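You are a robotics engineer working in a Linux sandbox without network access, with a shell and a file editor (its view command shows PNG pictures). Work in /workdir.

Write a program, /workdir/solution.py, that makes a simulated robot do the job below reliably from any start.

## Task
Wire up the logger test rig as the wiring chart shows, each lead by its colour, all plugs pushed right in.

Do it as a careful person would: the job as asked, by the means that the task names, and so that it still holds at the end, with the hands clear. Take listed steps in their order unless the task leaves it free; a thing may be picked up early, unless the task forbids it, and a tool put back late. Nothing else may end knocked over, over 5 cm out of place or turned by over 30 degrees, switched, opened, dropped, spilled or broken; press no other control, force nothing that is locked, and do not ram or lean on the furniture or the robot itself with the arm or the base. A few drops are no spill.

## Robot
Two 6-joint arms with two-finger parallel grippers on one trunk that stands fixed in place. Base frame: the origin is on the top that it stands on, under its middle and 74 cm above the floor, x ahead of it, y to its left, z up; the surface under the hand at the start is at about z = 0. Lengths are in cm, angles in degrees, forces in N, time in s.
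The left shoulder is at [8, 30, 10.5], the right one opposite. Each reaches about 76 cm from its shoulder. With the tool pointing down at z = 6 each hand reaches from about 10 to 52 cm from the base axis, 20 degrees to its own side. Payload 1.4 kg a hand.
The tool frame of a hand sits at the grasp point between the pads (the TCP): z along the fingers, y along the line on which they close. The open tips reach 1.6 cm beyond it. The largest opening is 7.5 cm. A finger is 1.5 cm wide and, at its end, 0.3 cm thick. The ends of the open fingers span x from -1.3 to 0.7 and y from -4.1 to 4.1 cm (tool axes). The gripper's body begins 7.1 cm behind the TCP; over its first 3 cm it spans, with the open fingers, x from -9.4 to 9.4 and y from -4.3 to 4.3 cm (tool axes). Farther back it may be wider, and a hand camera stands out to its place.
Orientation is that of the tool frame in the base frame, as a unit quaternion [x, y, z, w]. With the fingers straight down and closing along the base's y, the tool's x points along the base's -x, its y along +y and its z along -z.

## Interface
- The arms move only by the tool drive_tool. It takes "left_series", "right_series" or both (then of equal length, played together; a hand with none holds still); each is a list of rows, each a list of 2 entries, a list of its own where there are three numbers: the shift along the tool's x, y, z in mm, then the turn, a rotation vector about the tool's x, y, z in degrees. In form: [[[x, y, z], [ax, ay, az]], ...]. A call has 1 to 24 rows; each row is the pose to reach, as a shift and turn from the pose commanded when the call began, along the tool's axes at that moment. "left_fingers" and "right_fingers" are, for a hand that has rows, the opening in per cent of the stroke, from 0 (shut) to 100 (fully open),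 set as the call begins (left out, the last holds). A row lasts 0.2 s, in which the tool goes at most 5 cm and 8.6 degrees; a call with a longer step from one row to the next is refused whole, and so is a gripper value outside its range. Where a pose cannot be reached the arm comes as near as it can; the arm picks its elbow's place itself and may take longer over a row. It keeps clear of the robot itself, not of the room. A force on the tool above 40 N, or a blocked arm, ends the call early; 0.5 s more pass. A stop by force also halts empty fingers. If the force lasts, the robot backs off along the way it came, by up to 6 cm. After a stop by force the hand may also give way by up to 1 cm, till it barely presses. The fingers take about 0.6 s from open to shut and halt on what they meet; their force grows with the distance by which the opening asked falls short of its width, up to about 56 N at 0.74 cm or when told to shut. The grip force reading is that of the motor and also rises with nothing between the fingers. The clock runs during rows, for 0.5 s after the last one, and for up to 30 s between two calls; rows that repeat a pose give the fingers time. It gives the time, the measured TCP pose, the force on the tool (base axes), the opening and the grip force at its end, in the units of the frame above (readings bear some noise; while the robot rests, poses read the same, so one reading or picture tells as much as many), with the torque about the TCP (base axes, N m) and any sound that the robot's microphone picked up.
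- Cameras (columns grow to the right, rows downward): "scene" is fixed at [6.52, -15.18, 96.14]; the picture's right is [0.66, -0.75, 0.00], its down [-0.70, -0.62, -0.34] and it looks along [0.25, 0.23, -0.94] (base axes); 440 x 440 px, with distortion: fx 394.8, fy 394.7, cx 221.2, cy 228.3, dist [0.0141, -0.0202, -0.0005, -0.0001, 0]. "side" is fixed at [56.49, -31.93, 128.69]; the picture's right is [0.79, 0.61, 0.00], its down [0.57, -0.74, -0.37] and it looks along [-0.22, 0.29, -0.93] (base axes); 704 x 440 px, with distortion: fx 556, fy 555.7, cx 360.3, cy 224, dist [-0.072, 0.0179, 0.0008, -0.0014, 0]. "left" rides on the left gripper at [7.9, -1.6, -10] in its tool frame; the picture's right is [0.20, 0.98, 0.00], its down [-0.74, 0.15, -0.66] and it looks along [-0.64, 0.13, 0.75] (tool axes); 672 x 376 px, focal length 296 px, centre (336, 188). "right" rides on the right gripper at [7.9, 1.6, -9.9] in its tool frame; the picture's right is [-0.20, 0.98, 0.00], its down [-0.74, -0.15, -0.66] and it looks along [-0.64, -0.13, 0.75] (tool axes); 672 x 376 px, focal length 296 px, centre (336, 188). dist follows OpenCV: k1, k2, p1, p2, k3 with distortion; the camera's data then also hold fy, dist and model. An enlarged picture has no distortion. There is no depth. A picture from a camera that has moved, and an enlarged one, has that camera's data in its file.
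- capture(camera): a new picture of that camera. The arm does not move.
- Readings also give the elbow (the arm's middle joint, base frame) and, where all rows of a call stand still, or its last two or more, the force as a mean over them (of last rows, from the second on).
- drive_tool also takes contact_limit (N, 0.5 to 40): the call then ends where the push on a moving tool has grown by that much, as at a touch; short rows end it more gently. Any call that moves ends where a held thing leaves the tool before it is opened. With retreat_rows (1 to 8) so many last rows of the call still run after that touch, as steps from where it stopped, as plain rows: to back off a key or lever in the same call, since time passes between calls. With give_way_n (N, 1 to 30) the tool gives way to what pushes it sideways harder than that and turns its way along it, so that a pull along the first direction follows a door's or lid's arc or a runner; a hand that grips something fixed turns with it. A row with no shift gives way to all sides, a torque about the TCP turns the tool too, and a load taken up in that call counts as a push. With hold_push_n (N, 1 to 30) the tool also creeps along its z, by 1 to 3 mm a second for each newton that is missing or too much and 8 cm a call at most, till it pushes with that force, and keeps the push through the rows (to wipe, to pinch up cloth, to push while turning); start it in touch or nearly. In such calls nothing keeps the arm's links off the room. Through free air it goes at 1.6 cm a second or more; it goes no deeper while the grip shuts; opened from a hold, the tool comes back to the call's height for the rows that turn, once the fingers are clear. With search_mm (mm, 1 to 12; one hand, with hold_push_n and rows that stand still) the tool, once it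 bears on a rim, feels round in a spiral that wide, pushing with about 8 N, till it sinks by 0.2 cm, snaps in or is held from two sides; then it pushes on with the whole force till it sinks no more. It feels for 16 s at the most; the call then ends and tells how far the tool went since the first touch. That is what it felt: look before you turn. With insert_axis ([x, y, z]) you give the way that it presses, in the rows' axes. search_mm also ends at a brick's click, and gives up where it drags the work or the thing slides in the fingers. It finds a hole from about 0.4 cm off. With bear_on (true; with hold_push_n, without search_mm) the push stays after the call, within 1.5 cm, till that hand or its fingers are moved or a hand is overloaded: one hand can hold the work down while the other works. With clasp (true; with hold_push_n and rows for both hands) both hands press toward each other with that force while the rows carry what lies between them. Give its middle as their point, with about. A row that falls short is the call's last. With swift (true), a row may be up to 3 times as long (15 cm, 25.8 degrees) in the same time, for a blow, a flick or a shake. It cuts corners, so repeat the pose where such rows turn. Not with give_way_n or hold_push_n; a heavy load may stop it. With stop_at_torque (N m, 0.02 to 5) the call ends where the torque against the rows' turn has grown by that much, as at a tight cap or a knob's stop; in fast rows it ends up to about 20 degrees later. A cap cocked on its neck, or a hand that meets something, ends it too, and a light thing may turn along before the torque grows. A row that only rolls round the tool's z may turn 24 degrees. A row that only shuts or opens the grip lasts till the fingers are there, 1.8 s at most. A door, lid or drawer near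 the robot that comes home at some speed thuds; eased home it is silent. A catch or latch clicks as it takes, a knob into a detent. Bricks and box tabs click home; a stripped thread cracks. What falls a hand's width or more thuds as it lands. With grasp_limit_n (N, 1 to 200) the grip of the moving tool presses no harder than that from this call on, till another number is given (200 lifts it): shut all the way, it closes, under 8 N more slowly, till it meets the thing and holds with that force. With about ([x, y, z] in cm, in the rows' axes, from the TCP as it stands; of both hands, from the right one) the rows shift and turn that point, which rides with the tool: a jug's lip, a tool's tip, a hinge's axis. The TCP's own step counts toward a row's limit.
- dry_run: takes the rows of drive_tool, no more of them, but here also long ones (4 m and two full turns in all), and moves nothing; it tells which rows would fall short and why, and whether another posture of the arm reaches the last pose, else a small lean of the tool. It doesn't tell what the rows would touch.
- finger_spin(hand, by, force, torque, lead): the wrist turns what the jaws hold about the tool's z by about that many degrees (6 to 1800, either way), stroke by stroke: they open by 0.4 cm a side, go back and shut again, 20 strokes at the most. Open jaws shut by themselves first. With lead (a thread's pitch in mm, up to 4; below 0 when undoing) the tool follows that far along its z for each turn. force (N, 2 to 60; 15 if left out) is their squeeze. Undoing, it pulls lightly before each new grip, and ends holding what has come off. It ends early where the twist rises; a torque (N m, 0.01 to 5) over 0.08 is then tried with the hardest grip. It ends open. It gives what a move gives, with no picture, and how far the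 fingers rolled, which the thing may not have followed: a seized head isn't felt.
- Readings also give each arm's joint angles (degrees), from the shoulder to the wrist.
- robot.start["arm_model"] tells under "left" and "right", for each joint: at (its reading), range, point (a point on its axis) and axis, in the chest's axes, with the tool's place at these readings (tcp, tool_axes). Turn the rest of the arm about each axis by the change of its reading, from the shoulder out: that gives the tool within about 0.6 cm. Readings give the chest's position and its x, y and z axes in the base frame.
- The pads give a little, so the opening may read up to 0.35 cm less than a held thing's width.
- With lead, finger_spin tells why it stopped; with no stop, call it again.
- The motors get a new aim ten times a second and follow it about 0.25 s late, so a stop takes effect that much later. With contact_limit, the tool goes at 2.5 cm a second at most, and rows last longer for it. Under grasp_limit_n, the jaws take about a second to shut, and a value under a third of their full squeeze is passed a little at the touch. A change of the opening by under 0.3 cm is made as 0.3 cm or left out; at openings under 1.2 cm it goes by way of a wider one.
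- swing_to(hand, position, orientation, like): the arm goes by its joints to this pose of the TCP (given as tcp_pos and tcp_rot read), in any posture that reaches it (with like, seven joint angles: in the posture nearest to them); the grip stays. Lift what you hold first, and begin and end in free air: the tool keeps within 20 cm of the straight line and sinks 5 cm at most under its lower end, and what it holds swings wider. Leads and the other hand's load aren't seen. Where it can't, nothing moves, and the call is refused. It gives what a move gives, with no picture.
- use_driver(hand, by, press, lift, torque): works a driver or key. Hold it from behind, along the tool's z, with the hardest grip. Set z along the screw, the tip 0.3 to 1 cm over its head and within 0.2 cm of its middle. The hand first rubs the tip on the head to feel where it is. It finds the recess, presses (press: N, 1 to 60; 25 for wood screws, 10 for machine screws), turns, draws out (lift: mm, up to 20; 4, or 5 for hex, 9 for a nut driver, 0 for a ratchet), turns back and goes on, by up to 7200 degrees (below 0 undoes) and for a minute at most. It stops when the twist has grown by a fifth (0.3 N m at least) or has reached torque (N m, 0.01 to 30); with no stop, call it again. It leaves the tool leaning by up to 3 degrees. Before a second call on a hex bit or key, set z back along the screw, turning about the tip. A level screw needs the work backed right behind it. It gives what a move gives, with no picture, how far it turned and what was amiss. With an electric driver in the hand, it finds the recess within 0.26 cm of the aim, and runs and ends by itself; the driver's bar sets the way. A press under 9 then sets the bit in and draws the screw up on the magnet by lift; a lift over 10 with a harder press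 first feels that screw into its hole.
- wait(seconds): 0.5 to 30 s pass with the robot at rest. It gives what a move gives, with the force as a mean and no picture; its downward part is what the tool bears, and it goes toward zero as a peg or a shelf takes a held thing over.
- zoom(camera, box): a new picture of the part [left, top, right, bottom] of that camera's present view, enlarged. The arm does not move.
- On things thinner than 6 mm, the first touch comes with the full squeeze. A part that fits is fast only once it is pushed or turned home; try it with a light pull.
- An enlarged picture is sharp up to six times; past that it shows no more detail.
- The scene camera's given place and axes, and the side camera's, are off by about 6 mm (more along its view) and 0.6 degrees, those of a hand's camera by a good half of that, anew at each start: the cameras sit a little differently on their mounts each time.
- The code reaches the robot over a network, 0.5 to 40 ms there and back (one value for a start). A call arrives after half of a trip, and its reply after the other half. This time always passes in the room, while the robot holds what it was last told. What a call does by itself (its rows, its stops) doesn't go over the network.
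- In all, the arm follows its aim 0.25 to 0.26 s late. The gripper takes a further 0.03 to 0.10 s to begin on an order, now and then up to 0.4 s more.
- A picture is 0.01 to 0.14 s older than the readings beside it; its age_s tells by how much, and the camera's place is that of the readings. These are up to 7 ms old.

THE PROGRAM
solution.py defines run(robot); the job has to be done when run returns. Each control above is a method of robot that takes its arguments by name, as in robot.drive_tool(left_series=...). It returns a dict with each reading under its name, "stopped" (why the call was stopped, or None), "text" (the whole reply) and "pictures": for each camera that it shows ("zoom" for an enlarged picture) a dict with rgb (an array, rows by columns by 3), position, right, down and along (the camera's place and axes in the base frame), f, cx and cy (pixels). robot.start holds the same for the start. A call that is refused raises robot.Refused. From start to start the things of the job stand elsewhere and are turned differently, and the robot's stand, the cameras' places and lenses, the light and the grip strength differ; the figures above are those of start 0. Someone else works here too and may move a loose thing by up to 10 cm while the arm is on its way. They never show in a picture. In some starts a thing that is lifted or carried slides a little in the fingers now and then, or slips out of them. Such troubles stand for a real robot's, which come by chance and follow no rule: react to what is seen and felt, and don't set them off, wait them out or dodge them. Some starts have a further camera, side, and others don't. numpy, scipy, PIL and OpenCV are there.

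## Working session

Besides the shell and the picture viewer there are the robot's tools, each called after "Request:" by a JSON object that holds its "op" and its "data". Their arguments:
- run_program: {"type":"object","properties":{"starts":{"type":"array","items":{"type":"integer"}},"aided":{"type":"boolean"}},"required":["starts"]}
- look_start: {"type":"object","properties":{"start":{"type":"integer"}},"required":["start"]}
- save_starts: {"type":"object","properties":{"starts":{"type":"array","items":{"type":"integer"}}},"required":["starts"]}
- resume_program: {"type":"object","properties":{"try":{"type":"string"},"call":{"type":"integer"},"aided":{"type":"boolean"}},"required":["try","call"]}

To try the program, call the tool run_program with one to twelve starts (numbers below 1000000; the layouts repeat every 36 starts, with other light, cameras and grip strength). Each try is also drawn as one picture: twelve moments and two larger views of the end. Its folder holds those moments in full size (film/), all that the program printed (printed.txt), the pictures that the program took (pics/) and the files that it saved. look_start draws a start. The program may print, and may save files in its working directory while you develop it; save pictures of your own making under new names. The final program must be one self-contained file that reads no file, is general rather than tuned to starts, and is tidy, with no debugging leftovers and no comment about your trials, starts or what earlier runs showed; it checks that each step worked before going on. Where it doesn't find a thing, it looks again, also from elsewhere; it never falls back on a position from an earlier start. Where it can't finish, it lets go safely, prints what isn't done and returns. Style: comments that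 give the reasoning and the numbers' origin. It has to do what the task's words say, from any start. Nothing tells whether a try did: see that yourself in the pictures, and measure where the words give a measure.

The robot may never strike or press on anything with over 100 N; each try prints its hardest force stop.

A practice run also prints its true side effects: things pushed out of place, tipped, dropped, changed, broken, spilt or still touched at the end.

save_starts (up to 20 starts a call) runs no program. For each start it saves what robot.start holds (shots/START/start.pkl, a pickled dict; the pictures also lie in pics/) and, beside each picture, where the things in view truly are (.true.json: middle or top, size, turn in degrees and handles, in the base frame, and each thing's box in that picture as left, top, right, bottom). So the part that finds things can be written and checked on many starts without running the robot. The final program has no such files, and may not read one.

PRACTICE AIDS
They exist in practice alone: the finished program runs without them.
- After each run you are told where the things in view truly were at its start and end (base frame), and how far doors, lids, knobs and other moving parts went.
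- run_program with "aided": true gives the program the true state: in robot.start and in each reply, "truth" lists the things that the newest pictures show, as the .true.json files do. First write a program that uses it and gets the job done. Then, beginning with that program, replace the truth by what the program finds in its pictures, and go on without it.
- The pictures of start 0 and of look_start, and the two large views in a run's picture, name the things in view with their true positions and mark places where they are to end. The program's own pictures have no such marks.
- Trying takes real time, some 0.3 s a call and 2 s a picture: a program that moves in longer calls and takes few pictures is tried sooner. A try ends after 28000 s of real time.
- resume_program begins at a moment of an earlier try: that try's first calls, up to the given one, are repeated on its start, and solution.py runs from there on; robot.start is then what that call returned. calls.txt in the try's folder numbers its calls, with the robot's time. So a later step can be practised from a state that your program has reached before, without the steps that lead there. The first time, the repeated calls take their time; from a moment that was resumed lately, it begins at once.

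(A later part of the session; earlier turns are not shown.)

```bash
cd /workdir/dev; cat p4_see.py
```

```text
# ---------------------------------------------------------------------------------------------
# Seeing leads and plugs
# ---------------------------------------------------------------------------------------------

# A plug's frame: x along the pin, origin in the front face of its six-sided body, which lies on a
# flat at roll 0. Behind the body a cone narrows to the cable.
BODY_LENGTH, BODY_CORNER, BODY_FLAT = 2.55, 0.693, 0.6
CONE_LENGTH, CONE_WIDE, CONE_NARROW = 0.89, 0.40, 0.28
PIN_LENGTH, PIN_RADIUS, CABLE_RADIUS = 1.35, 0.17, 0.2
SEATED = 1.27       # depth of the pin's tip when the plug's body meets the socket

# A finger in the tool's frame, from its tip to its root, as (z, x of its front edge, thickness).
# Its pad is flat and its rear edge straight. Measured in pictures from the other hand's camera.
FINGER = np.array([[1.57, -0.45, 0.3], [0, -1.9, 0.65], [-2, -3.7, 1.1], [-4, -5.9, 1.9],
                   [-5.3, -9.4, 2.5], [-8, -9.4, 2.8]])
FINGER_REAR = 0.75

# Each paint as a stretch in the plane of log(red / green) and log(blue / green), from its glossy to
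# its matt look. The bench's wood is the origin, which takes out the camera's colour cast.
PAINTS = {'wood': ((0.0, 0.05), (0.05, -0.15)), 'grey': ((-0.06, 0.24), (-0.28, 0.38)),
          'red': ((0.35, 0.27), (1.4, 0.0)), 'orange': ((0.24, -0.1), (0.62, -1.4)),
          'yellow': ((-0.06, -0.45), (0.0, -2.0)), 'green': ((-0.6, -0.05), (-1.4, -0.5)),
          'blue': ((-0.5, 0.68), (-1.0, 1.2))}


def bench_points(view, height, step=1):
    """Where the rays through the picture's pixels meet a level plane."""
    rows, columns = view.rgb.shape[:2]
    rays = view.rays(np.stack(np.meshgrid(np.arange(0, columns, step), np.arange(0, rows, step)), axis=-1))
    return view.T[:3, 3] + rays * ((height - view.T[2, 3]) / np.minimum(rays[..., 2:], -1e-3))


def outline(view, shapes, margin=0):
    """Mask of convex shapes, each given by points in the rig's frame, grown by `margin` pixels."""
    mask = np.zeros(view.rgb.shape[:2], np.uint8)
    for points in shapes:
        hull = cv2.convexHull(np.clip(view.project(points), -1e5, 1e5).astype(np.float32))
        cv2.fillConvexPoly(mask, np.round(hull * 16).astype(np.int32), 1, shift=4)
    return cv2.dilate(mask, np.ones((2 * margin + 1,) * 2)) > 0


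def finger_shapes(tool, opening):
    """Both fingers as convex pieces."""
    cuts = [[[x, y + opening / 2, z] for x in (front, FINGER_REAR) for y in (0, thickness)]
            for z, front, thickness in FINGER]
    return [apply(tool, np.array(a + b) * [1, side, 1]) for a, b in zip(cuts, cuts[1:]) for side in (1, -1)]


def behind_fingers(view, points):
    """Whether a finger is in the way from the camera to each point."""
    camera = view.arm.camera_on_tool
    local = apply(camera @ inv(view.T), points)
    rays = camera[:3, 3] - local
    x, y, z = (local[:, None] + rays[:, None] * np.arange(0.005, 0.6, 0.005)[:, None]).transpose(2, 0, 1)
    depth, front, thickness = FINGER[::-1].T
    within = (z < depth[-1]) & (x < FINGER_REAR) & (x > np.interp(z, depth, front))
    beside = np.abs(y) - view.opening / 2
    return (within & (beside > 0) & (beside < np.interp(z, depth, thickness))).any(axis=1)


def blind(view):
    """The part of a picture in which the hand, the rig or a plug in it hides the bench."""
    shapes = finger_shapes(view.T @ inv(view.arm.camera_on_tool), view.opening)
    # The rig goes in as short lengths, since parts of it may lie behind the camera.
    (front, right, _), (back, left, top) = RIG_BOX + [[-0.5, -0.5, 0], [0, 0.5, 0]]
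    cuts = np.linspace(right, left, 15)
    lengths = [np.array(list(itertools.product((front, back), ends, (0, top)))) for ends in zip(cuts, cuts[1:])]
    lengths += [shape for socket in view.filled for shape in plug_shapes(in_socket(socket))[:2]]
    shapes += [corners for corners in lengths if apply(inv(view.T), corners)[:, 2].min() > 0.5]
    return outline(view, shapes, int(view.f / 130))


def wood_colour(view):
    """Mean look of the bench before the rig, or None if the picture shows too little of it."""
    points = bench_points(view, 0, 4)
    bare = (np.abs(points[..., :2] - [-13, 5]) < [13, 33]).all(axis=-1) & ~blind(view)[::4, ::4]
    return np.median(view.rgb[::4, ::4][bare], axis=0) if bare.mean() > 0.1 else None


def paint_shares(rgb, wood):
    """For each lead's colour, and for the wood, how surely each pixel shows it (0 to 1)."""
    logs = np.log(cv2.GaussianBlur(rgb.astype(np.float32), (0, 0), 0.7) / np.float32(wood) + 0.03)
    chroma = (logs[..., 0] - logs[..., 1]) + 1j * (logs[..., 2] - logs[..., 1])
    weights = {}
    for name, (glossy, matt) in PAINTS.items():
        glossy, run = complex(*glossy), complex(*matt) - complex(*glossy)
        distance = np.abs(chroma - glossy - run * np.clip(((chroma - glossy) / run).real, 0, 1))
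        weights[name] = np.exp(-distance / 0.04)
    # Below a third of the wood's brightness, a weak tint is grain or stray light on something black.
    light = logs.mean(axis=-1)
    weights['grey'] += np.exp(-np.maximum(light + 1.25, 0) / 0.06 - np.maximum(np.abs(chroma) - 0.35, 0) / 0.04)
    total = sum(weights.values()) + 1e-30
    shares = {name: weight / total for name, weight in weights.items()}
    grey = shares.pop('grey')
    # White in the shade and black in a gleam are both about as bright as the wood.
    shares['white'] = grey * np.clip((light + 0.65) / 0.3, 0, 1)
    shares['black'] = grey * np.clip((0.35 - light) / 0.3, 0, 1)
    return shares


def plug_shapes(T, cable=1.0):
    """A plug's body, its cone, the start of its cable and its pin, as convex pieces."""
    angles = np.radians(np.arange(6) * 60)
    ring = np.c_[np.zeros(6), np.cos(angles), np.sin(angles)]
    end = BODY_LENGTH + CONE_LENGTH
    pieces = [((0, BODY_CORNER), (BODY_LENGTH, BODY_CORNER)), ((BODY_LENGTH, CONE_WIDE), (end, CONE_NARROW)),
              ((end, CABLE_RADIUS), (end + cable, CABLE_RADIUS)), ((0, PIN_RADIUS), (-PIN_LENGTH, PIN_RADIUS))]
    return [apply(T, np.vstack([ring * radius - [back, 0, 0] for back, radius in piece])) for piece in pieces]


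def lying(middle, yaw):
    """Pose of a plug that lies flat on the bench."""
    return pose([middle[0], middle[1], BODY_FLAT], rot([0, 0, yaw])) @ pose([BODY_LENGTH / 2, 0, 0])


def mouth(socket):
    return np.array([0, SOCKETS[socket], SOCKET_Z])


def in_socket(socket, depth=SEATED):
    """Pose of a plug with the tip of its pin this deep in a socket."""
    return pose(mouth(socket) + [depth - PIN_LENGTH, 0, 0])


def middle_of(plug):
    return apply(plug, [-BODY_LENGTH / 2, 0, 0])


def apart(plug, other):
    return np.linalg.norm(middle_of(plug) - middle_of(other))


def times_at(plug, others):
    """How many of some poses are this plug's, to within its own width."""
    return sum(apart(plug, other) < 1.2 for other in others)


def match_outline(view, share, guesses, reach):
    """Slides the outline of each guessed plug over the picture, `reach` cm at most.

    The score is the share of the colour inside the outline less that in a band round it.
    Gives the best score, its guess, and the shift in pixels.
    """
    middle = middle_of(guesses[0])
    scale = view.f / apply(inv(view.T), middle)[2] / 12        # pixels to a cell; a cell is 1/12 cm
    half, slide = 42, int(reach * 12)
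    centre = view.project(middle)
    warp = np.c_[scale * np.eye(2), centre - scale * (half + slide)]
    smooth = cv2.GaussianBlur(share, (0, 0), scale / 2) if scale > 1.5 else share
    patch = cv2.warpAffine(smooth, warp, (2 * (half + slide) + 1,) * 2, flags=cv2.INTER_LINEAR | cv2.WARP_INVERSE_MAP)
    best = (-1, None, None)
    for guess in guesses:
        body, tail = np.zeros((2, 2 * half + 1, 2 * half + 1), np.uint8)
        for mask, points in zip((body, tail, tail), plug_shapes(guess)):
            hull = cv2.convexHull(((view.project(points) - centre) / scale + half).astype(np.float32))
            cv2.fillConvexPoly(mask, np.round(hull * 16).astype(np.int32), 1, shift=4)
        inside = body | tail
        band = cv2.dilate(body, np.ones((9, 9))) & ~cv2.dilate(inside, np.ones((3, 3))) & 1
        tail &= ~body
        pattern = 0.8 * body / max(body.sum(), 1) + 0.2 * tail / max(tail.sum(), 1) - band / max(band.sum(), 1)
        _, score, _, at = cv2.minMaxLoc(cv2.matchTemplate(patch, pattern.astype(np.float32), cv2.TM_CCORR))
        if score > best[0]:
            best = (score, guess, (np.array(at) - slide) * scale)
    return best


def thickness_of(mask):
    return cv2.distanceTransform(mask.astype(np.uint8), cv2.DIST_L2, 5)


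def spot_plugs(view, colours, least=0.55):
    """Plugs of these colours that lie on the bench: [(score, colour, pose)], the best first."""
    points = bench_points(view, BODY_FLAT)
    per_cm = view.f / apply(inv(view.T), points)[..., 2]
    distance = np.linalg.norm(points - view.T[:3, 3], axis=-1)
    # Left out: far or grazing parts of the view, and whatever is over 4 cm wide, like circuit boards.
    bulky = thickness_of((view.shares['wood'] < 0.5) & ~view.blind) > 2 * per_cm
    usable = (distance < min(50, 3 * view.T[2, 3])) & (thickness_of(~bulky) > 2.5 * per_cm)
    if {'black', 'white'} & set(colours):
        rivals = sorted({*colours, 'black', 'white'})       # a black plug gleams, so these two compete
    else:
        rivals = colours
    found = []
    for colour in rivals:
        share = np.where(view.blind, 0, view.shares[colour]).astype(np.float32)
        thickness = usable * thickness_of(share > 0.5) / per_cm     # a plug is thrice as thick as a cable
        for _ in range(8):
            at = np.unravel_index(thickness.argmax(), thickness.shape)
            if thickness[at] < 0.3:
                break
            seed, yaws = points[at], np.arange(-180, 180, 15)
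            for reach in (1.2, 0.4):
                thickness[(np.abs(points[..., 0] - seed[0]) < 1) & (np.abs(points[..., 1] - seed[1]) < 1)] = 0
                score, guess, shift = match_outline(view, share, [lying(seed, yaw) for yaw in yaws], reach)
                ray = view.rays(view.project(seed) + shift)
                seed = view.T[:3, 3] + ray * (BODY_FLAT - view.T[2, 3]) / ray[2]
                yaws = heading(guess) + np.arange(-9, 10, 3)
                if score < least - 0.15:
                    break
            if score > least:
                found.append((score, colour, lying(seed, heading(guess))))
    found.sort(key=lambda item: -item[0])
    return [item for k, item in enumerate(found)
            if item[1] in colours and all(apart(item[2], other[2]) > 1.1 for other in found[:k])]


def plug_edges(camera):
    """Points on a plug's edges that face a camera (given in the plug's frame), and the edges' directions."""
    angles = np.radians(np.arange(7) * 60)
    front = np.c_[np.zeros(7), np.cos(angles), np.sin(angles)] * BODY_CORNER
    rear = front - [BODY_LENGTH, 0, 0]
    normals = (front[:-1] + front[1:]) / 2
    facing = ((camera - normals) * normals).sum(axis=1) > 0.4
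    edges = []
    for k in range(6):
        if facing[k] or facing[k - 1]:
            edges.append((front[k], rear[k], 10))
        if facing[k] or camera[0] > 0:
            edges.append((front[k], front[k + 1], 5))
        if facing[k] or camera[0] < -BODY_LENGTH:
            edges.append((rear[k], rear[k + 1], 5))
    across = np.cross([1, 0, 0], camera)
    across /= np.linalg.norm(across)
    for side in (across, -across):
        edges.append((side * CONE_WIDE - [BODY_LENGTH, 0, 0], side * CONE_NARROW - [BODY_LENGTH + CONE_LENGTH, 0, 0], 5))
        edges.append((side * PIN_RADIUS + [0.3, 0, 0], side * PIN_RADIUS + [PIN_LENGTH - PIN_RADIUS, 0, 0], 4))
    points = np.vstack([a + np.outer((np.arange(n) + 1) / (n + 1), b - a) for a, b, n in edges])
    directions = np.vstack([np.tile((b - a) / np.linalg.norm(b - a), (n, 1)) for a, b, n in edges])
    # The plug hides a point if the ray from it to the camera passes through cable, cone or body.
    rays = (camera - points) / np.linalg.norm(camera - points, axis=1, keepdims=True)
    way = points[:, None] + rays[:, None] * np.arange(0.15, 3, 0.1)[:, None]
    radius = np.interp(-way[..., 0] - BODY_LENGTH, [-BODY_LENGTH, 0, 0.01, CONE_LENGTH, CONE_LENGTH + 0.01],
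                       [0.58, 0.58, CONE_WIDE - 0.04, CONE_NARROW - 0.04, CABLE_RADIUS], left=0)
    seen = (np.hypot(way[..., 1], way[..., 2]) > radius).all(axis=1)
    return points[seen], directions[seen]


def edge_profiles(view, points, directions, reach):
    """How sharply the picture changes across each expected edge, up to `reach` pixels to either side.

    Gives the offsets in pixels, the sharpness at each, and the edges' normals in the picture.
    """
    pixels = view.project(points)
    along = view.project(points + 0.01 * directions) - pixels
    along /= np.linalg.norm(along, axis=1, keepdims=True) + 1e-9
    normals = along @ [[0, 1], [-1, 0]]
    offsets = np.arange(-reach - 0.5, reach + 1, 0.5)
    grid = (pixels[:, None, None] + offsets[:, None, None] * normals[:, None, None]
            + np.linspace(-1, 1, 5)[:, None] * view.f / 400 * along[:, None, None]).astype(np.float32)
    lines = cv2.remap(view.tones, grid.reshape(len(points), -1, 2), None, cv2.INTER_LINEAR,
                      borderMode=cv2.BORDER_REPLICATE).reshape(*grid.shape[:3], 3).mean(axis=2)
    return offsets[1:-1], np.linalg.norm(lines[:, 2:] - lines[:, :-2], axis=-1), normals


def pull_of_edges(offsets, sharpness, expected, spread):
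    """Where each edge lies, taken as the sharpness near where it is expected, and how strong it is there."""
    peaks = np.maximum(sharpness - ndimage.uniform_filter1d(sharpness, 15, axis=1), 0)
    peaks = np.minimum(peaks.max(axis=1, keepdims=True), 0.25) * peaks / (peaks.max(axis=1, keepdims=True) + 1e-6)
    weights = np.sqrt(peaks + 1e-9) * (peaks > 0.02) * np.exp(-0.5 * ((offsets - expected[:, None]) / spread) ** 2)
    total = weights.sum(axis=1) + 1e-9
    return weights @ offsets / total, total


def edge_terms(view, plug, axes, width):
    """For the edges of a plug that a view shows: how they move with the plug, and their profiles."""
    points, directions = plug_edges(apply(inv(plug), view.T[:3, 3]))
    points, directions = apply(plug, points), directions @ plug[:3, :3].T
    seen = view.inside(view.project(points), 3) & ~behind_fingers(view, points)
    if seen.sum() < 20:
        return None
    points, directions = points[seen], directions[seen]
    offsets, sharpness, normals = edge_profiles(view, points, directions, 3 * width + 4)
    motions = np.concatenate([np.broadcast_to(axes, (len(points), 3, 3)),
                              np.radians(np.cross(axes, points[:, None] - middle_of(plug)))], axis=1)
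    return np.einsum('np,npk,njk->nj', normals, view.slopes(points), motions), offsets, sharpness, width


def fit_plug(views, guess, spread, start=0.15):
    """Draws a plug's model onto the edges in some pictures.

    `spread` is the doubt in the guess, as shifts (cm) and turns (degrees) about the plug's middle;
    edges pull from `start` cm off at first. Gives the pose, and how well the edges agree (0 to 1).
    """
    middle = pose([-BODY_LENGTH / 2, 0, 0])
    prior, change, plug = np.diag(np.asarray(spread, float) ** -2), np.zeros(6), guess
    firsts = [max(start * view.f / np.linalg.norm(guess[:3, 3] - view.T[:3, 3]), 1.5) for view in views]
    for widths in np.geomspace(firsts, 1.2, 5):
        terms = [edge_terms(view, plug, guess[:3, :3].T, width) for view, width in zip(views, widths)]
        if not any(terms):
            return guess, 0.0
        step = np.zeros(6)
        for _ in range(6):
            H, g, strengths = prior, -prior @ change, []
            for J, offsets, sharpness, width in filter(None, terms):
                found, strength = pull_of_edges(offsets, sharpness, J @ step, width)
                weighted = J.T * strength / (strength + 0.3) / width ** 2
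                H, g, strengths = H + weighted @ J, g + weighted @ found, np.r_[strengths, strength]
            step = np.linalg.solve(H, g)
        change = change + step
        plug = guess @ middle @ nudge(change) @ inv(middle)
    return plug, float(np.mean(np.minimum(strengths / 1.5, 1)))


def best_fit(views, guesses, spread):
    """Fits a plug from one guess after the other, till the edges agree as they do only for the truth."""
    best = guesses[0], 0.0
    for guess in guesses:
        best = max(best, fit_plug(views, guess, spread), key=lambda fit: fit[1])
        if best[1] > 0.85:
            break
    return best


def sample(view, image, points):
    """An image's values where a view shows these points; 0 outside it."""
    pixels = view.project(points).astype(np.float32)
    return cv2.remap(image.astype(np.float32), pixels.reshape(1, -1, 2), None, cv2.INTER_LINEAR).reshape(pixels.shape[:-1])


def colour_share(view, colour, plug, backs=(0.2, BODY_LENGTH - 0.2), radius=0.4):
    """The share of a colour on what a view shows of a plug's body, or of another stretch of its axis."""
    across = np.cross(plug[:3, 0], view.T[:3, 3] - plug[:3, 3])
    axis = apply(plug, np.outer(np.linspace(*backs, 8), [-1, 0, 0]))
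    points = np.vstack([axis + across / np.linalg.norm(across) * aside for aside in (-radius, 0, radius)])
    points = points[~behind_fingers(view, points)]
    return float(sample(view, view.shares[colour], points).mean()) if len(points) else 0.0


def cable_share(view, colour, plug):
    """The same behind the plug's cone. The cable tells a plug from a spacer or a part of a circuit board."""
    return colour_share(view, colour, plug, (3.4, 4.6), 0.08)


def surroundings(view, plug):
    """The share of bare wood in a band 1 cm wide round a plug."""
    per_cm = view.f / np.linalg.norm(plug[:3, 3] - view.T[:3, 3])
    near, far = (outline(view, plug_shapes(plug), int(margin * per_cm)) for margin in (0.25, 1.0))
    band = far & ~near & ~view.blind
    return view.shares['wood'][band].mean() if band.any() else 0.0


def lying_plugs(view, colour):
    """What may be loose plugs of one colour: [(merit, pose)]. One in full view has a merit over 1.2."""
    found = []
    for score, _, guess in spot_plugs(view, [colour], 0.42):
        plug, edges = fit_plug([view], guess, [0.3, 0.3, 0.03, 10, 1, 6])
        if view.inside(view.project(apply(plug, [[-3.5, 0, 0], [0.5, 0, 0]]))).all():
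            merit = 0.5 * score + 0.7 * edges + 0.2 * surroundings(view, plug) + 0.25 * cable_share(view, colour, plug)
            found.append((merit, plug))
    return found


def distinct(sightings):
    """The best sighting of each plug, the best first."""
    ranked = sorted(sightings, key=lambda sighting: -sighting[0])
    return [(merit, plug) for k, (merit, plug) in enumerate(ranked)
            if all(apart(plug, other) > 1.1 for _, other in ranked[:k])]


def locate(views, colour, near):
    """The pose of the plug that several views show near a guess, and how well its edges agree.

    It may rest on a cable, so each sighting is tried at several heights along its ray.
    """
    fits = []
    for view in views:
        seen = [plug for _, _, plug in spot_plugs(view, [colour], 0.4) if apart(plug, near) < 2.5]
        if not seen:
            continue
        flat, camera = min(seen, key=lambda plug: apart(plug, near)), view.T[:3, 3]
        fits.append(fit_plug(views, flat, [0.3, 0.3, 0.03, 10, 1, 6]))
        if fits[-1][1] > 0.8:
            break
        ray = (camera - middle_of(flat)) / (camera[2] - BODY_FLAT)
        raised = [pose(middle_of(flat) + ray * height, rot([0, 0, heading(flat) + turn]) @ rot([0, pitch, 0]))
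                  @ pose([BODY_LENGTH / 2, 0, 0]) for height in np.arange(0.2, 5, 0.3)
                  for pitch in (-30, -15, 0, 15, 30, 45) for turn in (-12, 0, 12)]
        raised.sort(key=lambda plug: -sum(colour_share(other, colour, plug) for other in views))
        plug, edges = best_fit(views, raised[:6], [0.3, 0.3, 0.3, 30, 10, 8])
        fits.append((plug, edges - 0.05))       # with more freedom anything fits a little better
    return max(fits, key=lambda fit: fit[1], default=(near, 0.0))


def cable_points(views, plug):
    """Points on the leads round a loose plug, and the colour of each.

    A point counts if two views show the same colour there and none shows bare bench. The plug itself
    is left out; it hides what lies before and behind it, as the hand and the rig do.
    """
    level = np.arange(-11, 11, 0.2)
    points = np.stack(np.meshgrid(level, level, np.arange(0.2, 7.5, 0.2)), -1).reshape(-1, 3) + middle_of(plug) * [1, 1, 0]
    votes = np.zeros((len(points), len(CHART)), np.int8)
    for view in views:
        per_cm = view.f / np.linalg.norm(plug[:3, 3] - view.T[:3, 3])
        known = ~view.blind & ~outline(view, plug_shapes(plug, 0), int(0.15 * per_cm))
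        bare = known & (thickness_of(view.shares['wood'] > 0.4) > 0.1 * per_cm)
        labels = np.select([bare, known & (view.shares['wood'] < 0.4)],
                           [-2, np.argmax([view.shares[colour] for colour in CHART], axis=0)], -1)
        pixels = np.round(view.project(points)).astype(int)
        seen = np.full(len(points), -1)
        inside = view.inside(pixels)
        seen[inside] = labels[pixels[inside, 1], pixels[inside, 0]]
        votes += seen[:, None] == np.arange(len(CHART))
        points, votes = points[seen > -2], votes[seen > -2]
    solid = votes.max(axis=1) > 1
    return points[solid], np.array(list(CHART))[votes[solid].argmax(axis=1)]
```

```bash
cd /workdir/dev; cat p5_grip.py
```

```text
# ---------------------------------------------------------------------------------------------
# Ways to hold a plug
# ---------------------------------------------------------------------------------------------

OPENING = 2.6       # leaves 0.6 beside the plug, and as much beside a neighbour that lies 3 cm off
HELD_WIDTHS = 1.0, 1.3      # the fingers read 1.06 across the flats of a plug's body, 1.22 across its corners
PERCH = 1.5         # this far above a grip, the fingertips are just over the plug's top


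def grip_pose(plug, tilt=35, back=1.75, turn=0, roll=0):
    """The tool's pose with the fingertips' low corner `back` behind the front of the plug's body.

    At a tilt of 35 degrees the fingers' front edges stand nearly upright, so they stay clear of the
    rig when the plug is home. The corner goes 0.5 below the plug's axis, 0.1 above the bench.
    """
    pitch = -np.degrees(np.arcsin(plug[2, 0]))
    frame = pose(apply(plug, [-back, 0, 0]),
                 rot([0, 0, heading(plug)]) @ rot([0, pitch, 0]) @ rot([0, 0, turn]) @ rot([roll, 0, 0]))
    corner = apply(frame, [0, 0, BODY_FLAT * abs(np.sin(np.radians(roll))) - 0.5])
    axes = frame[:3, :3] @ tool_axes(0, tilt)
    return pose(corner - axes @ [FINGER_REAR, 0, FINGER[0, 0]], axes)


def above_bench(tool):
    """The same pose, raised if need be till the fingertips' low corner is 0.1 above the bench."""
    corners = apply(tool, [[x, y, FINGER[0, 0]] for x in (FINGER[0, 1], FINGER_REAR) for y in (-BODY_FLAT, BODY_FLAT)])
    return shifted(tool, [0, 0, max(0.1 - corners[:, 2].min(), 0)])


def pinched(held, opening):
    """A plug's pose in the tool's frame once the pads have centred it, lined it up and rolled it."""
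    along = held[:3, 0] * [1, 0, 1] / np.hypot(held[0, 0], held[2, 0])
    axes = np.c_[along, [0, 1, 0], np.cross(along, [0, 1, 0])] @ rot([30 * (opening < 1.14), 0, 0])
    return pose(middle_of(held) * [1, 0, 1], axes) @ pose([BODY_LENGTH / 2, 0, 0])


def tool_for(held, plug, roll=0):
    """The tool's pose that lays a held plug along a pose's x axis; the hand is rolled by `roll`."""
    across = held[1, :3]
    return plug @ pose(rotation=rot([roll - np.degrees(np.arctan2(across[2], across[1])), 0, 0])) @ inv(held)


@functools.cache
def hand_points(opening):
    """Points on the fingers, on the gripper's body and on the camera, in the tool's frame."""
    depth, front, thickness = FINGER[::-1].T
    points = [[x, side * (opening / 2 + y), z] for z in np.linspace(depth[0], depth[-1], 20)
              for x in np.linspace(np.interp(z, depth, front), FINGER_REAR, 7)
              for y in (0, np.interp(z, depth, thickness)) for side in (1, -1)]
    points += itertools.product(np.linspace(-9.4, FINGER_REAR, 7), (-4.3, 0, 4.3), (-7.1, -10))
    points += itertools.product((6.5, 9.4), (-3.5, 3.5), (-9, -11))
    return np.array(points)


def rig_distance(points):
    outside = np.maximum(RIG_BOX[0] - points, points - RIG_BOX[1])
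    outside[:, 2] = points[:, 2] - RIG_BOX[1, 2]
    return outside.max(axis=1)


def clearance(tools, opening, filled=()):
    """Least distance of the hand, in any of these poses, to the rig, the plugs in it and the bench.

    The fingertips are meant to come down to the bench, and do not count there.
    """
    local = hand_points(opening)
    points = np.vstack([apply(tool, local) for tool in tools])
    least = min(rig_distance(points).min(), points[np.tile(local[:, 2] < -1, len(tools)), 2].min() - 0.5)
    for socket in filled:
        offsets = points - mouth(socket)
        offsets[:, 0] -= np.clip(offsets[:, 0], -BODY_LENGTH - CONE_LENGTH + BODY_FLAT, 0)
        least = min(least, np.linalg.norm(offsets, axis=1).min() - BODY_FLAT)
    return least


def socket_roll(arm, held, socket):
    """The least roll of the hand about the pin with which the arm reaches a socket; else None."""
    rolls = (roll for roll in (0, -12, 12, -24, 24)
             if all(arm.reaches(tool_for(held, in_socket(socket, depth), roll)) for depth in (2.5, -2)))
    return next(rolls, None)


def serves(arm, socket):
    """Whether an arm reaches a socket with a plug in the usual grip."""
    return socket_roll(arm, inv(grip_pose(pose())), socket) is not None


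class Grip(collections.namedtuple('Grip', 'kind cost tilt back turn roll opening')):
    def on(self, plug):
        return above_bench(grip_pose(plug, self.tilt, self.back, self.turn, self.roll))


def grips(kind, cost, tilts, backs, turns, rolls):
    """All mixes of these values; each comes with its drawback, in cm of pushing a cable aside.

    A turned hand has to open wider. Between close neighbours it opens less, and has to aim better.
    """
    turns, rolls = ({side * angle: drawback for angle, drawback in angles.items() for side in (1, -1)}
                    for angles in (turns, rolls))
    mixes = itertools.product(*(choices.items() for choices in (tilts, backs, turns, rolls, {OPENING: 0, 2.05: 0.15})))
    return [Grip(kind, cost + sum(drawbacks), tilt, back, turn, roll, opening + 2 * abs(np.sin(np.radians(turn))))
            for (tilt, back, turn, roll, opening), drawbacks in (zip(*mix) for mix in mixes)]


# With the first kind a plug can go straight into its socket. The others only serve to move it to a
# better place: by its body from other sides, or by its cable where it lies under other things.
GRIPS = (grips('plugging', 0, {35: 0, 42: 0.1}, {1.8: 0, 2.1: 0.1}, {0: 0, 15: 0.25}, {0: 0, 8: 0.1, 16: 0.3})
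         + grips('body', 1.5, {20: 0, 35: 0, 0: 0.1}, {1.2: 0, 2.2: 0}, {0: 0, 20: 0.1, 180: 0.2}, {0: 0, 14: 0.1, 28: 0.3})
         + grips('cable', 1.6, {20: 0, 35: 0, 0: 0.1}, {4.8: 0, 6: 0.2}, {0: 0, 22: 0.1, 45: 0.3, 180: 0.2}, {0: 0, 14: 0.1}))


class Clutter:
    """The leads round a loose plug, and how much they are in the hand's way.

    They are stiff, and cling to the fingers, so one that is brushed may be dragged down onto the plug.
    """

    def __init__(self, views, plug, colour, filled):
        points, colours = cable_points(views, plug)
        back, aside, up = (apply(inv(pose(plug[:3, 3], rot([0, 0, heading(plug)]))), points) * [-1, 1, 1]).T
        own = (colours == colour) & (back > 0) & (np.abs(aside) < 0.2 + 0.2 * back) & (up < 1.2)
        # Close to the rig the views tell nothing, but there the leads run straight out of their plugs.
        stubs = [mouth(socket) - [back, 0, 0] for socket in filled for back in np.arange(3.4, 5, 0.1)]
        self.points = np.vstack([points[~own], *stubs, np.full((4, 3), 99.0)])
        self.weights = np.interp(self.points[:, 2], [0.5, 2, 4], [4, 2, 1])     # low down nothing gives way
        self.tree, self.filled = KDTree(self.points), filled

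    def intrusion(self, tool, opening):
        """How deep the leads reach into the fingers and the gap between them; three stray points do not count."""
        x, y, z = apply(inv(tool), self.points).T
        depth, front, thickness = FINGER[::-1].T
        inside = np.min([opening / 2 + np.interp(z, depth, thickness) - np.abs(y),
                         x - np.interp(z, depth, front), FINGER_REAR - x, depth[-1] - z], axis=0)
        return max(np.partition((inside + CABLE_RADIUS) * self.weights, -4)[-4], 0)

    def nearness(self, points):
        """By how much the nearest lead comes within 1.2 cm of some points."""
        return max(1.2 - self.tree.query(points, [4])[0].min(), 0)

    def way_out(self, arm, tool, opening, leading, backs=(0,)):
        """The two ends of the straight way up from a pose that brushes least; None if there is none.

        `leading` are the points, in the tool's frame, that must not catch a lead. The way may begin
        some cm back. It rises 7.5 cm, which takes the fingertips over all leads.
        """
        ahead = np.cross(tool[:3, 1], [0, 0, 1])
        across, options = np.cross([0, 0, 1], ahead), []
        for back, lean, aside in itertools.product(backs, (0.6, 0, 1.1), (0, 0.45, -0.45)):
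            way = [shifted(tool, (aside * across - lean * ahead + [0, 0, 1]) * up - back * ahead) for up in np.linspace(0, 7.5, 11)]
            cost = (0.5 * max(self.intrusion(T, opening) for T in way[:8:2]) + 0.05 * (back + abs(lean - 0.6) + abs(aside))
                    + 2 * self.nearness(np.vstack([apply(T, leading) for T in way[1:]])))
            options.append((cost, way))
        for cost, way in sorted(options, key=lambda option: option[0]):
            if clearance(way, opening, self.filled) > 0.1 and arm.reaches(way[0]) and arm.reaches(way[-1]):
                note('way', float(cost), way[0][:3, 3] - tool[:3, 3], (way[-1][:3, 3] - way[0][:3, 3]) / 7.5)
                return way[0], way[-1]
        return None


# ---------------------------------------------------------------------------------------------
# Which plug next
# ---------------------------------------------------------------------------------------------

# How a lead runs back from a socket, as (x, share of the way toward its other end): in an arch, or
# in a tight loop if its plugs have changed sides. Both were traced in pictures.
ARCH = np.array([(0, 0), (-5.5, 0.01), (-8, 0.09), (-11, 0.26), (-14, 0.4), (-15.3, 0.5)])
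LOOP = np.array([(0, 0), (-5, 0.02), (-6.5, 0.16), (-8, 0.38), (-9, 0.56), (-11, 0.62), (-12.5, 0.5)])

Site = collections.namedtuple('Site', 'colour x y yaw')         # a loose plug
Leg = collections.namedtuple('Leg', 'socket end looped')        # half a lead; its other end is at y = end


@functools.lru_cache(100000)
def hindrance(site, leg):
    """How much a leg is in the way of the fingers, which take up 3.3 cm to either side at its height."""
    shape, y = LOOP if leg.looped else ARCH, SOCKETS[leg.socket]
    corners = shape[:, 0] + 1j * (y + shape[:, 1] * (leg.end - y))
    line = np.interp(np.linspace(0, len(shape) - 1, 40), np.arange(len(shape)), corners)
    fingers = site.x + 1j * site.y - np.exp(1j * np.radians(site.yaw)) * np.array([0, 1.5, 3, 4.5])
    return max(3.3 - np.abs(fingers[:, None] - line).min(), 0) ** 2 / 2


def outcomes(sites, legs):
    """Each plug that could go in next, as (trouble to expect, its site, its socket, the sites and legs after it)."""
    filled = {leg.socket for leg in legs}
    for site in sites:
        partners = [other for other in sites if other.colour == site.colour and other != site]
        for socket in set(CHART[site.colour]) - filled:
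            y, other_y = SOCKETS[socket], SOCKETS[OTHER_END[socket]]
            cost, left = sum(hindrance(site, leg) for leg in legs), sites - {site, *partners}
            if partners:
                # The other plug stays and turns outward till the two are 17 cm apart; then it is dragged.
                # It should not be pushed or passed over, nor be left on the wrong side of this one, and few
                # leads should hang half wired at a time.
                _, x, end, _ = partners[0]
                side = np.sign(end - site.y)
                spread = side * (end - y)
                cost += (0.3 * max(spread - 17, 0) + max(2.5 - spread, 0) + 2 * (side * (other_y - y) < 0)
                         + 0.4 * sum(OTHER_END[other] not in filled for other in filled))
                end, yaw = y + side * np.clip(spread, -17, 17), side * np.clip(4 * (spread - 4) - 3 * (site.x + 4), 0, 70)
                yield cost, site, socket, (left | {Site(site.colour, x + 1, end, yaw)}, legs | {Leg(socket, end, False)})
            else:
                looped = (site.y - other_y) * (y - other_y) < 0
                others = {leg for leg in legs if leg.socket != OTHER_END[socket]}
                wired = {Leg(socket, other_y, looped), Leg(OTHER_END[socket], y, looped)}
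                yield cost, site, socket, (left, frozenset(others | wired))


def next_move(sites, legs):
    """For each lead the best plug and socket to go on with: [(site, socket)], the best lead first.

    Leads that are in cover loose plugs, so the order matters. A beam search plays the rest through.
    """
    def outlook(item):
        (sites, legs), cost = item
        return cost + sum(hindrance(site, leg) for site in sites for leg in legs)

    totals = []
    for cost, site, socket, state in outcomes(frozenset(sites), frozenset(legs)):
        beam = {state: cost}
        for _ in range(len(sites) - 1):
            grown = {}
            for state, paid in beam.items():
                for cost, _, _, after in outcomes(*state):
                    grown[after] = min(paid + cost, grown.get(after, np.inf))
            beam = dict(sorted(grown.items(), key=outlook)[:12])
        totals.append((min(beam.values()), site, socket))
    return [(site, socket) for _, site, socket in sorted(totals)]
```

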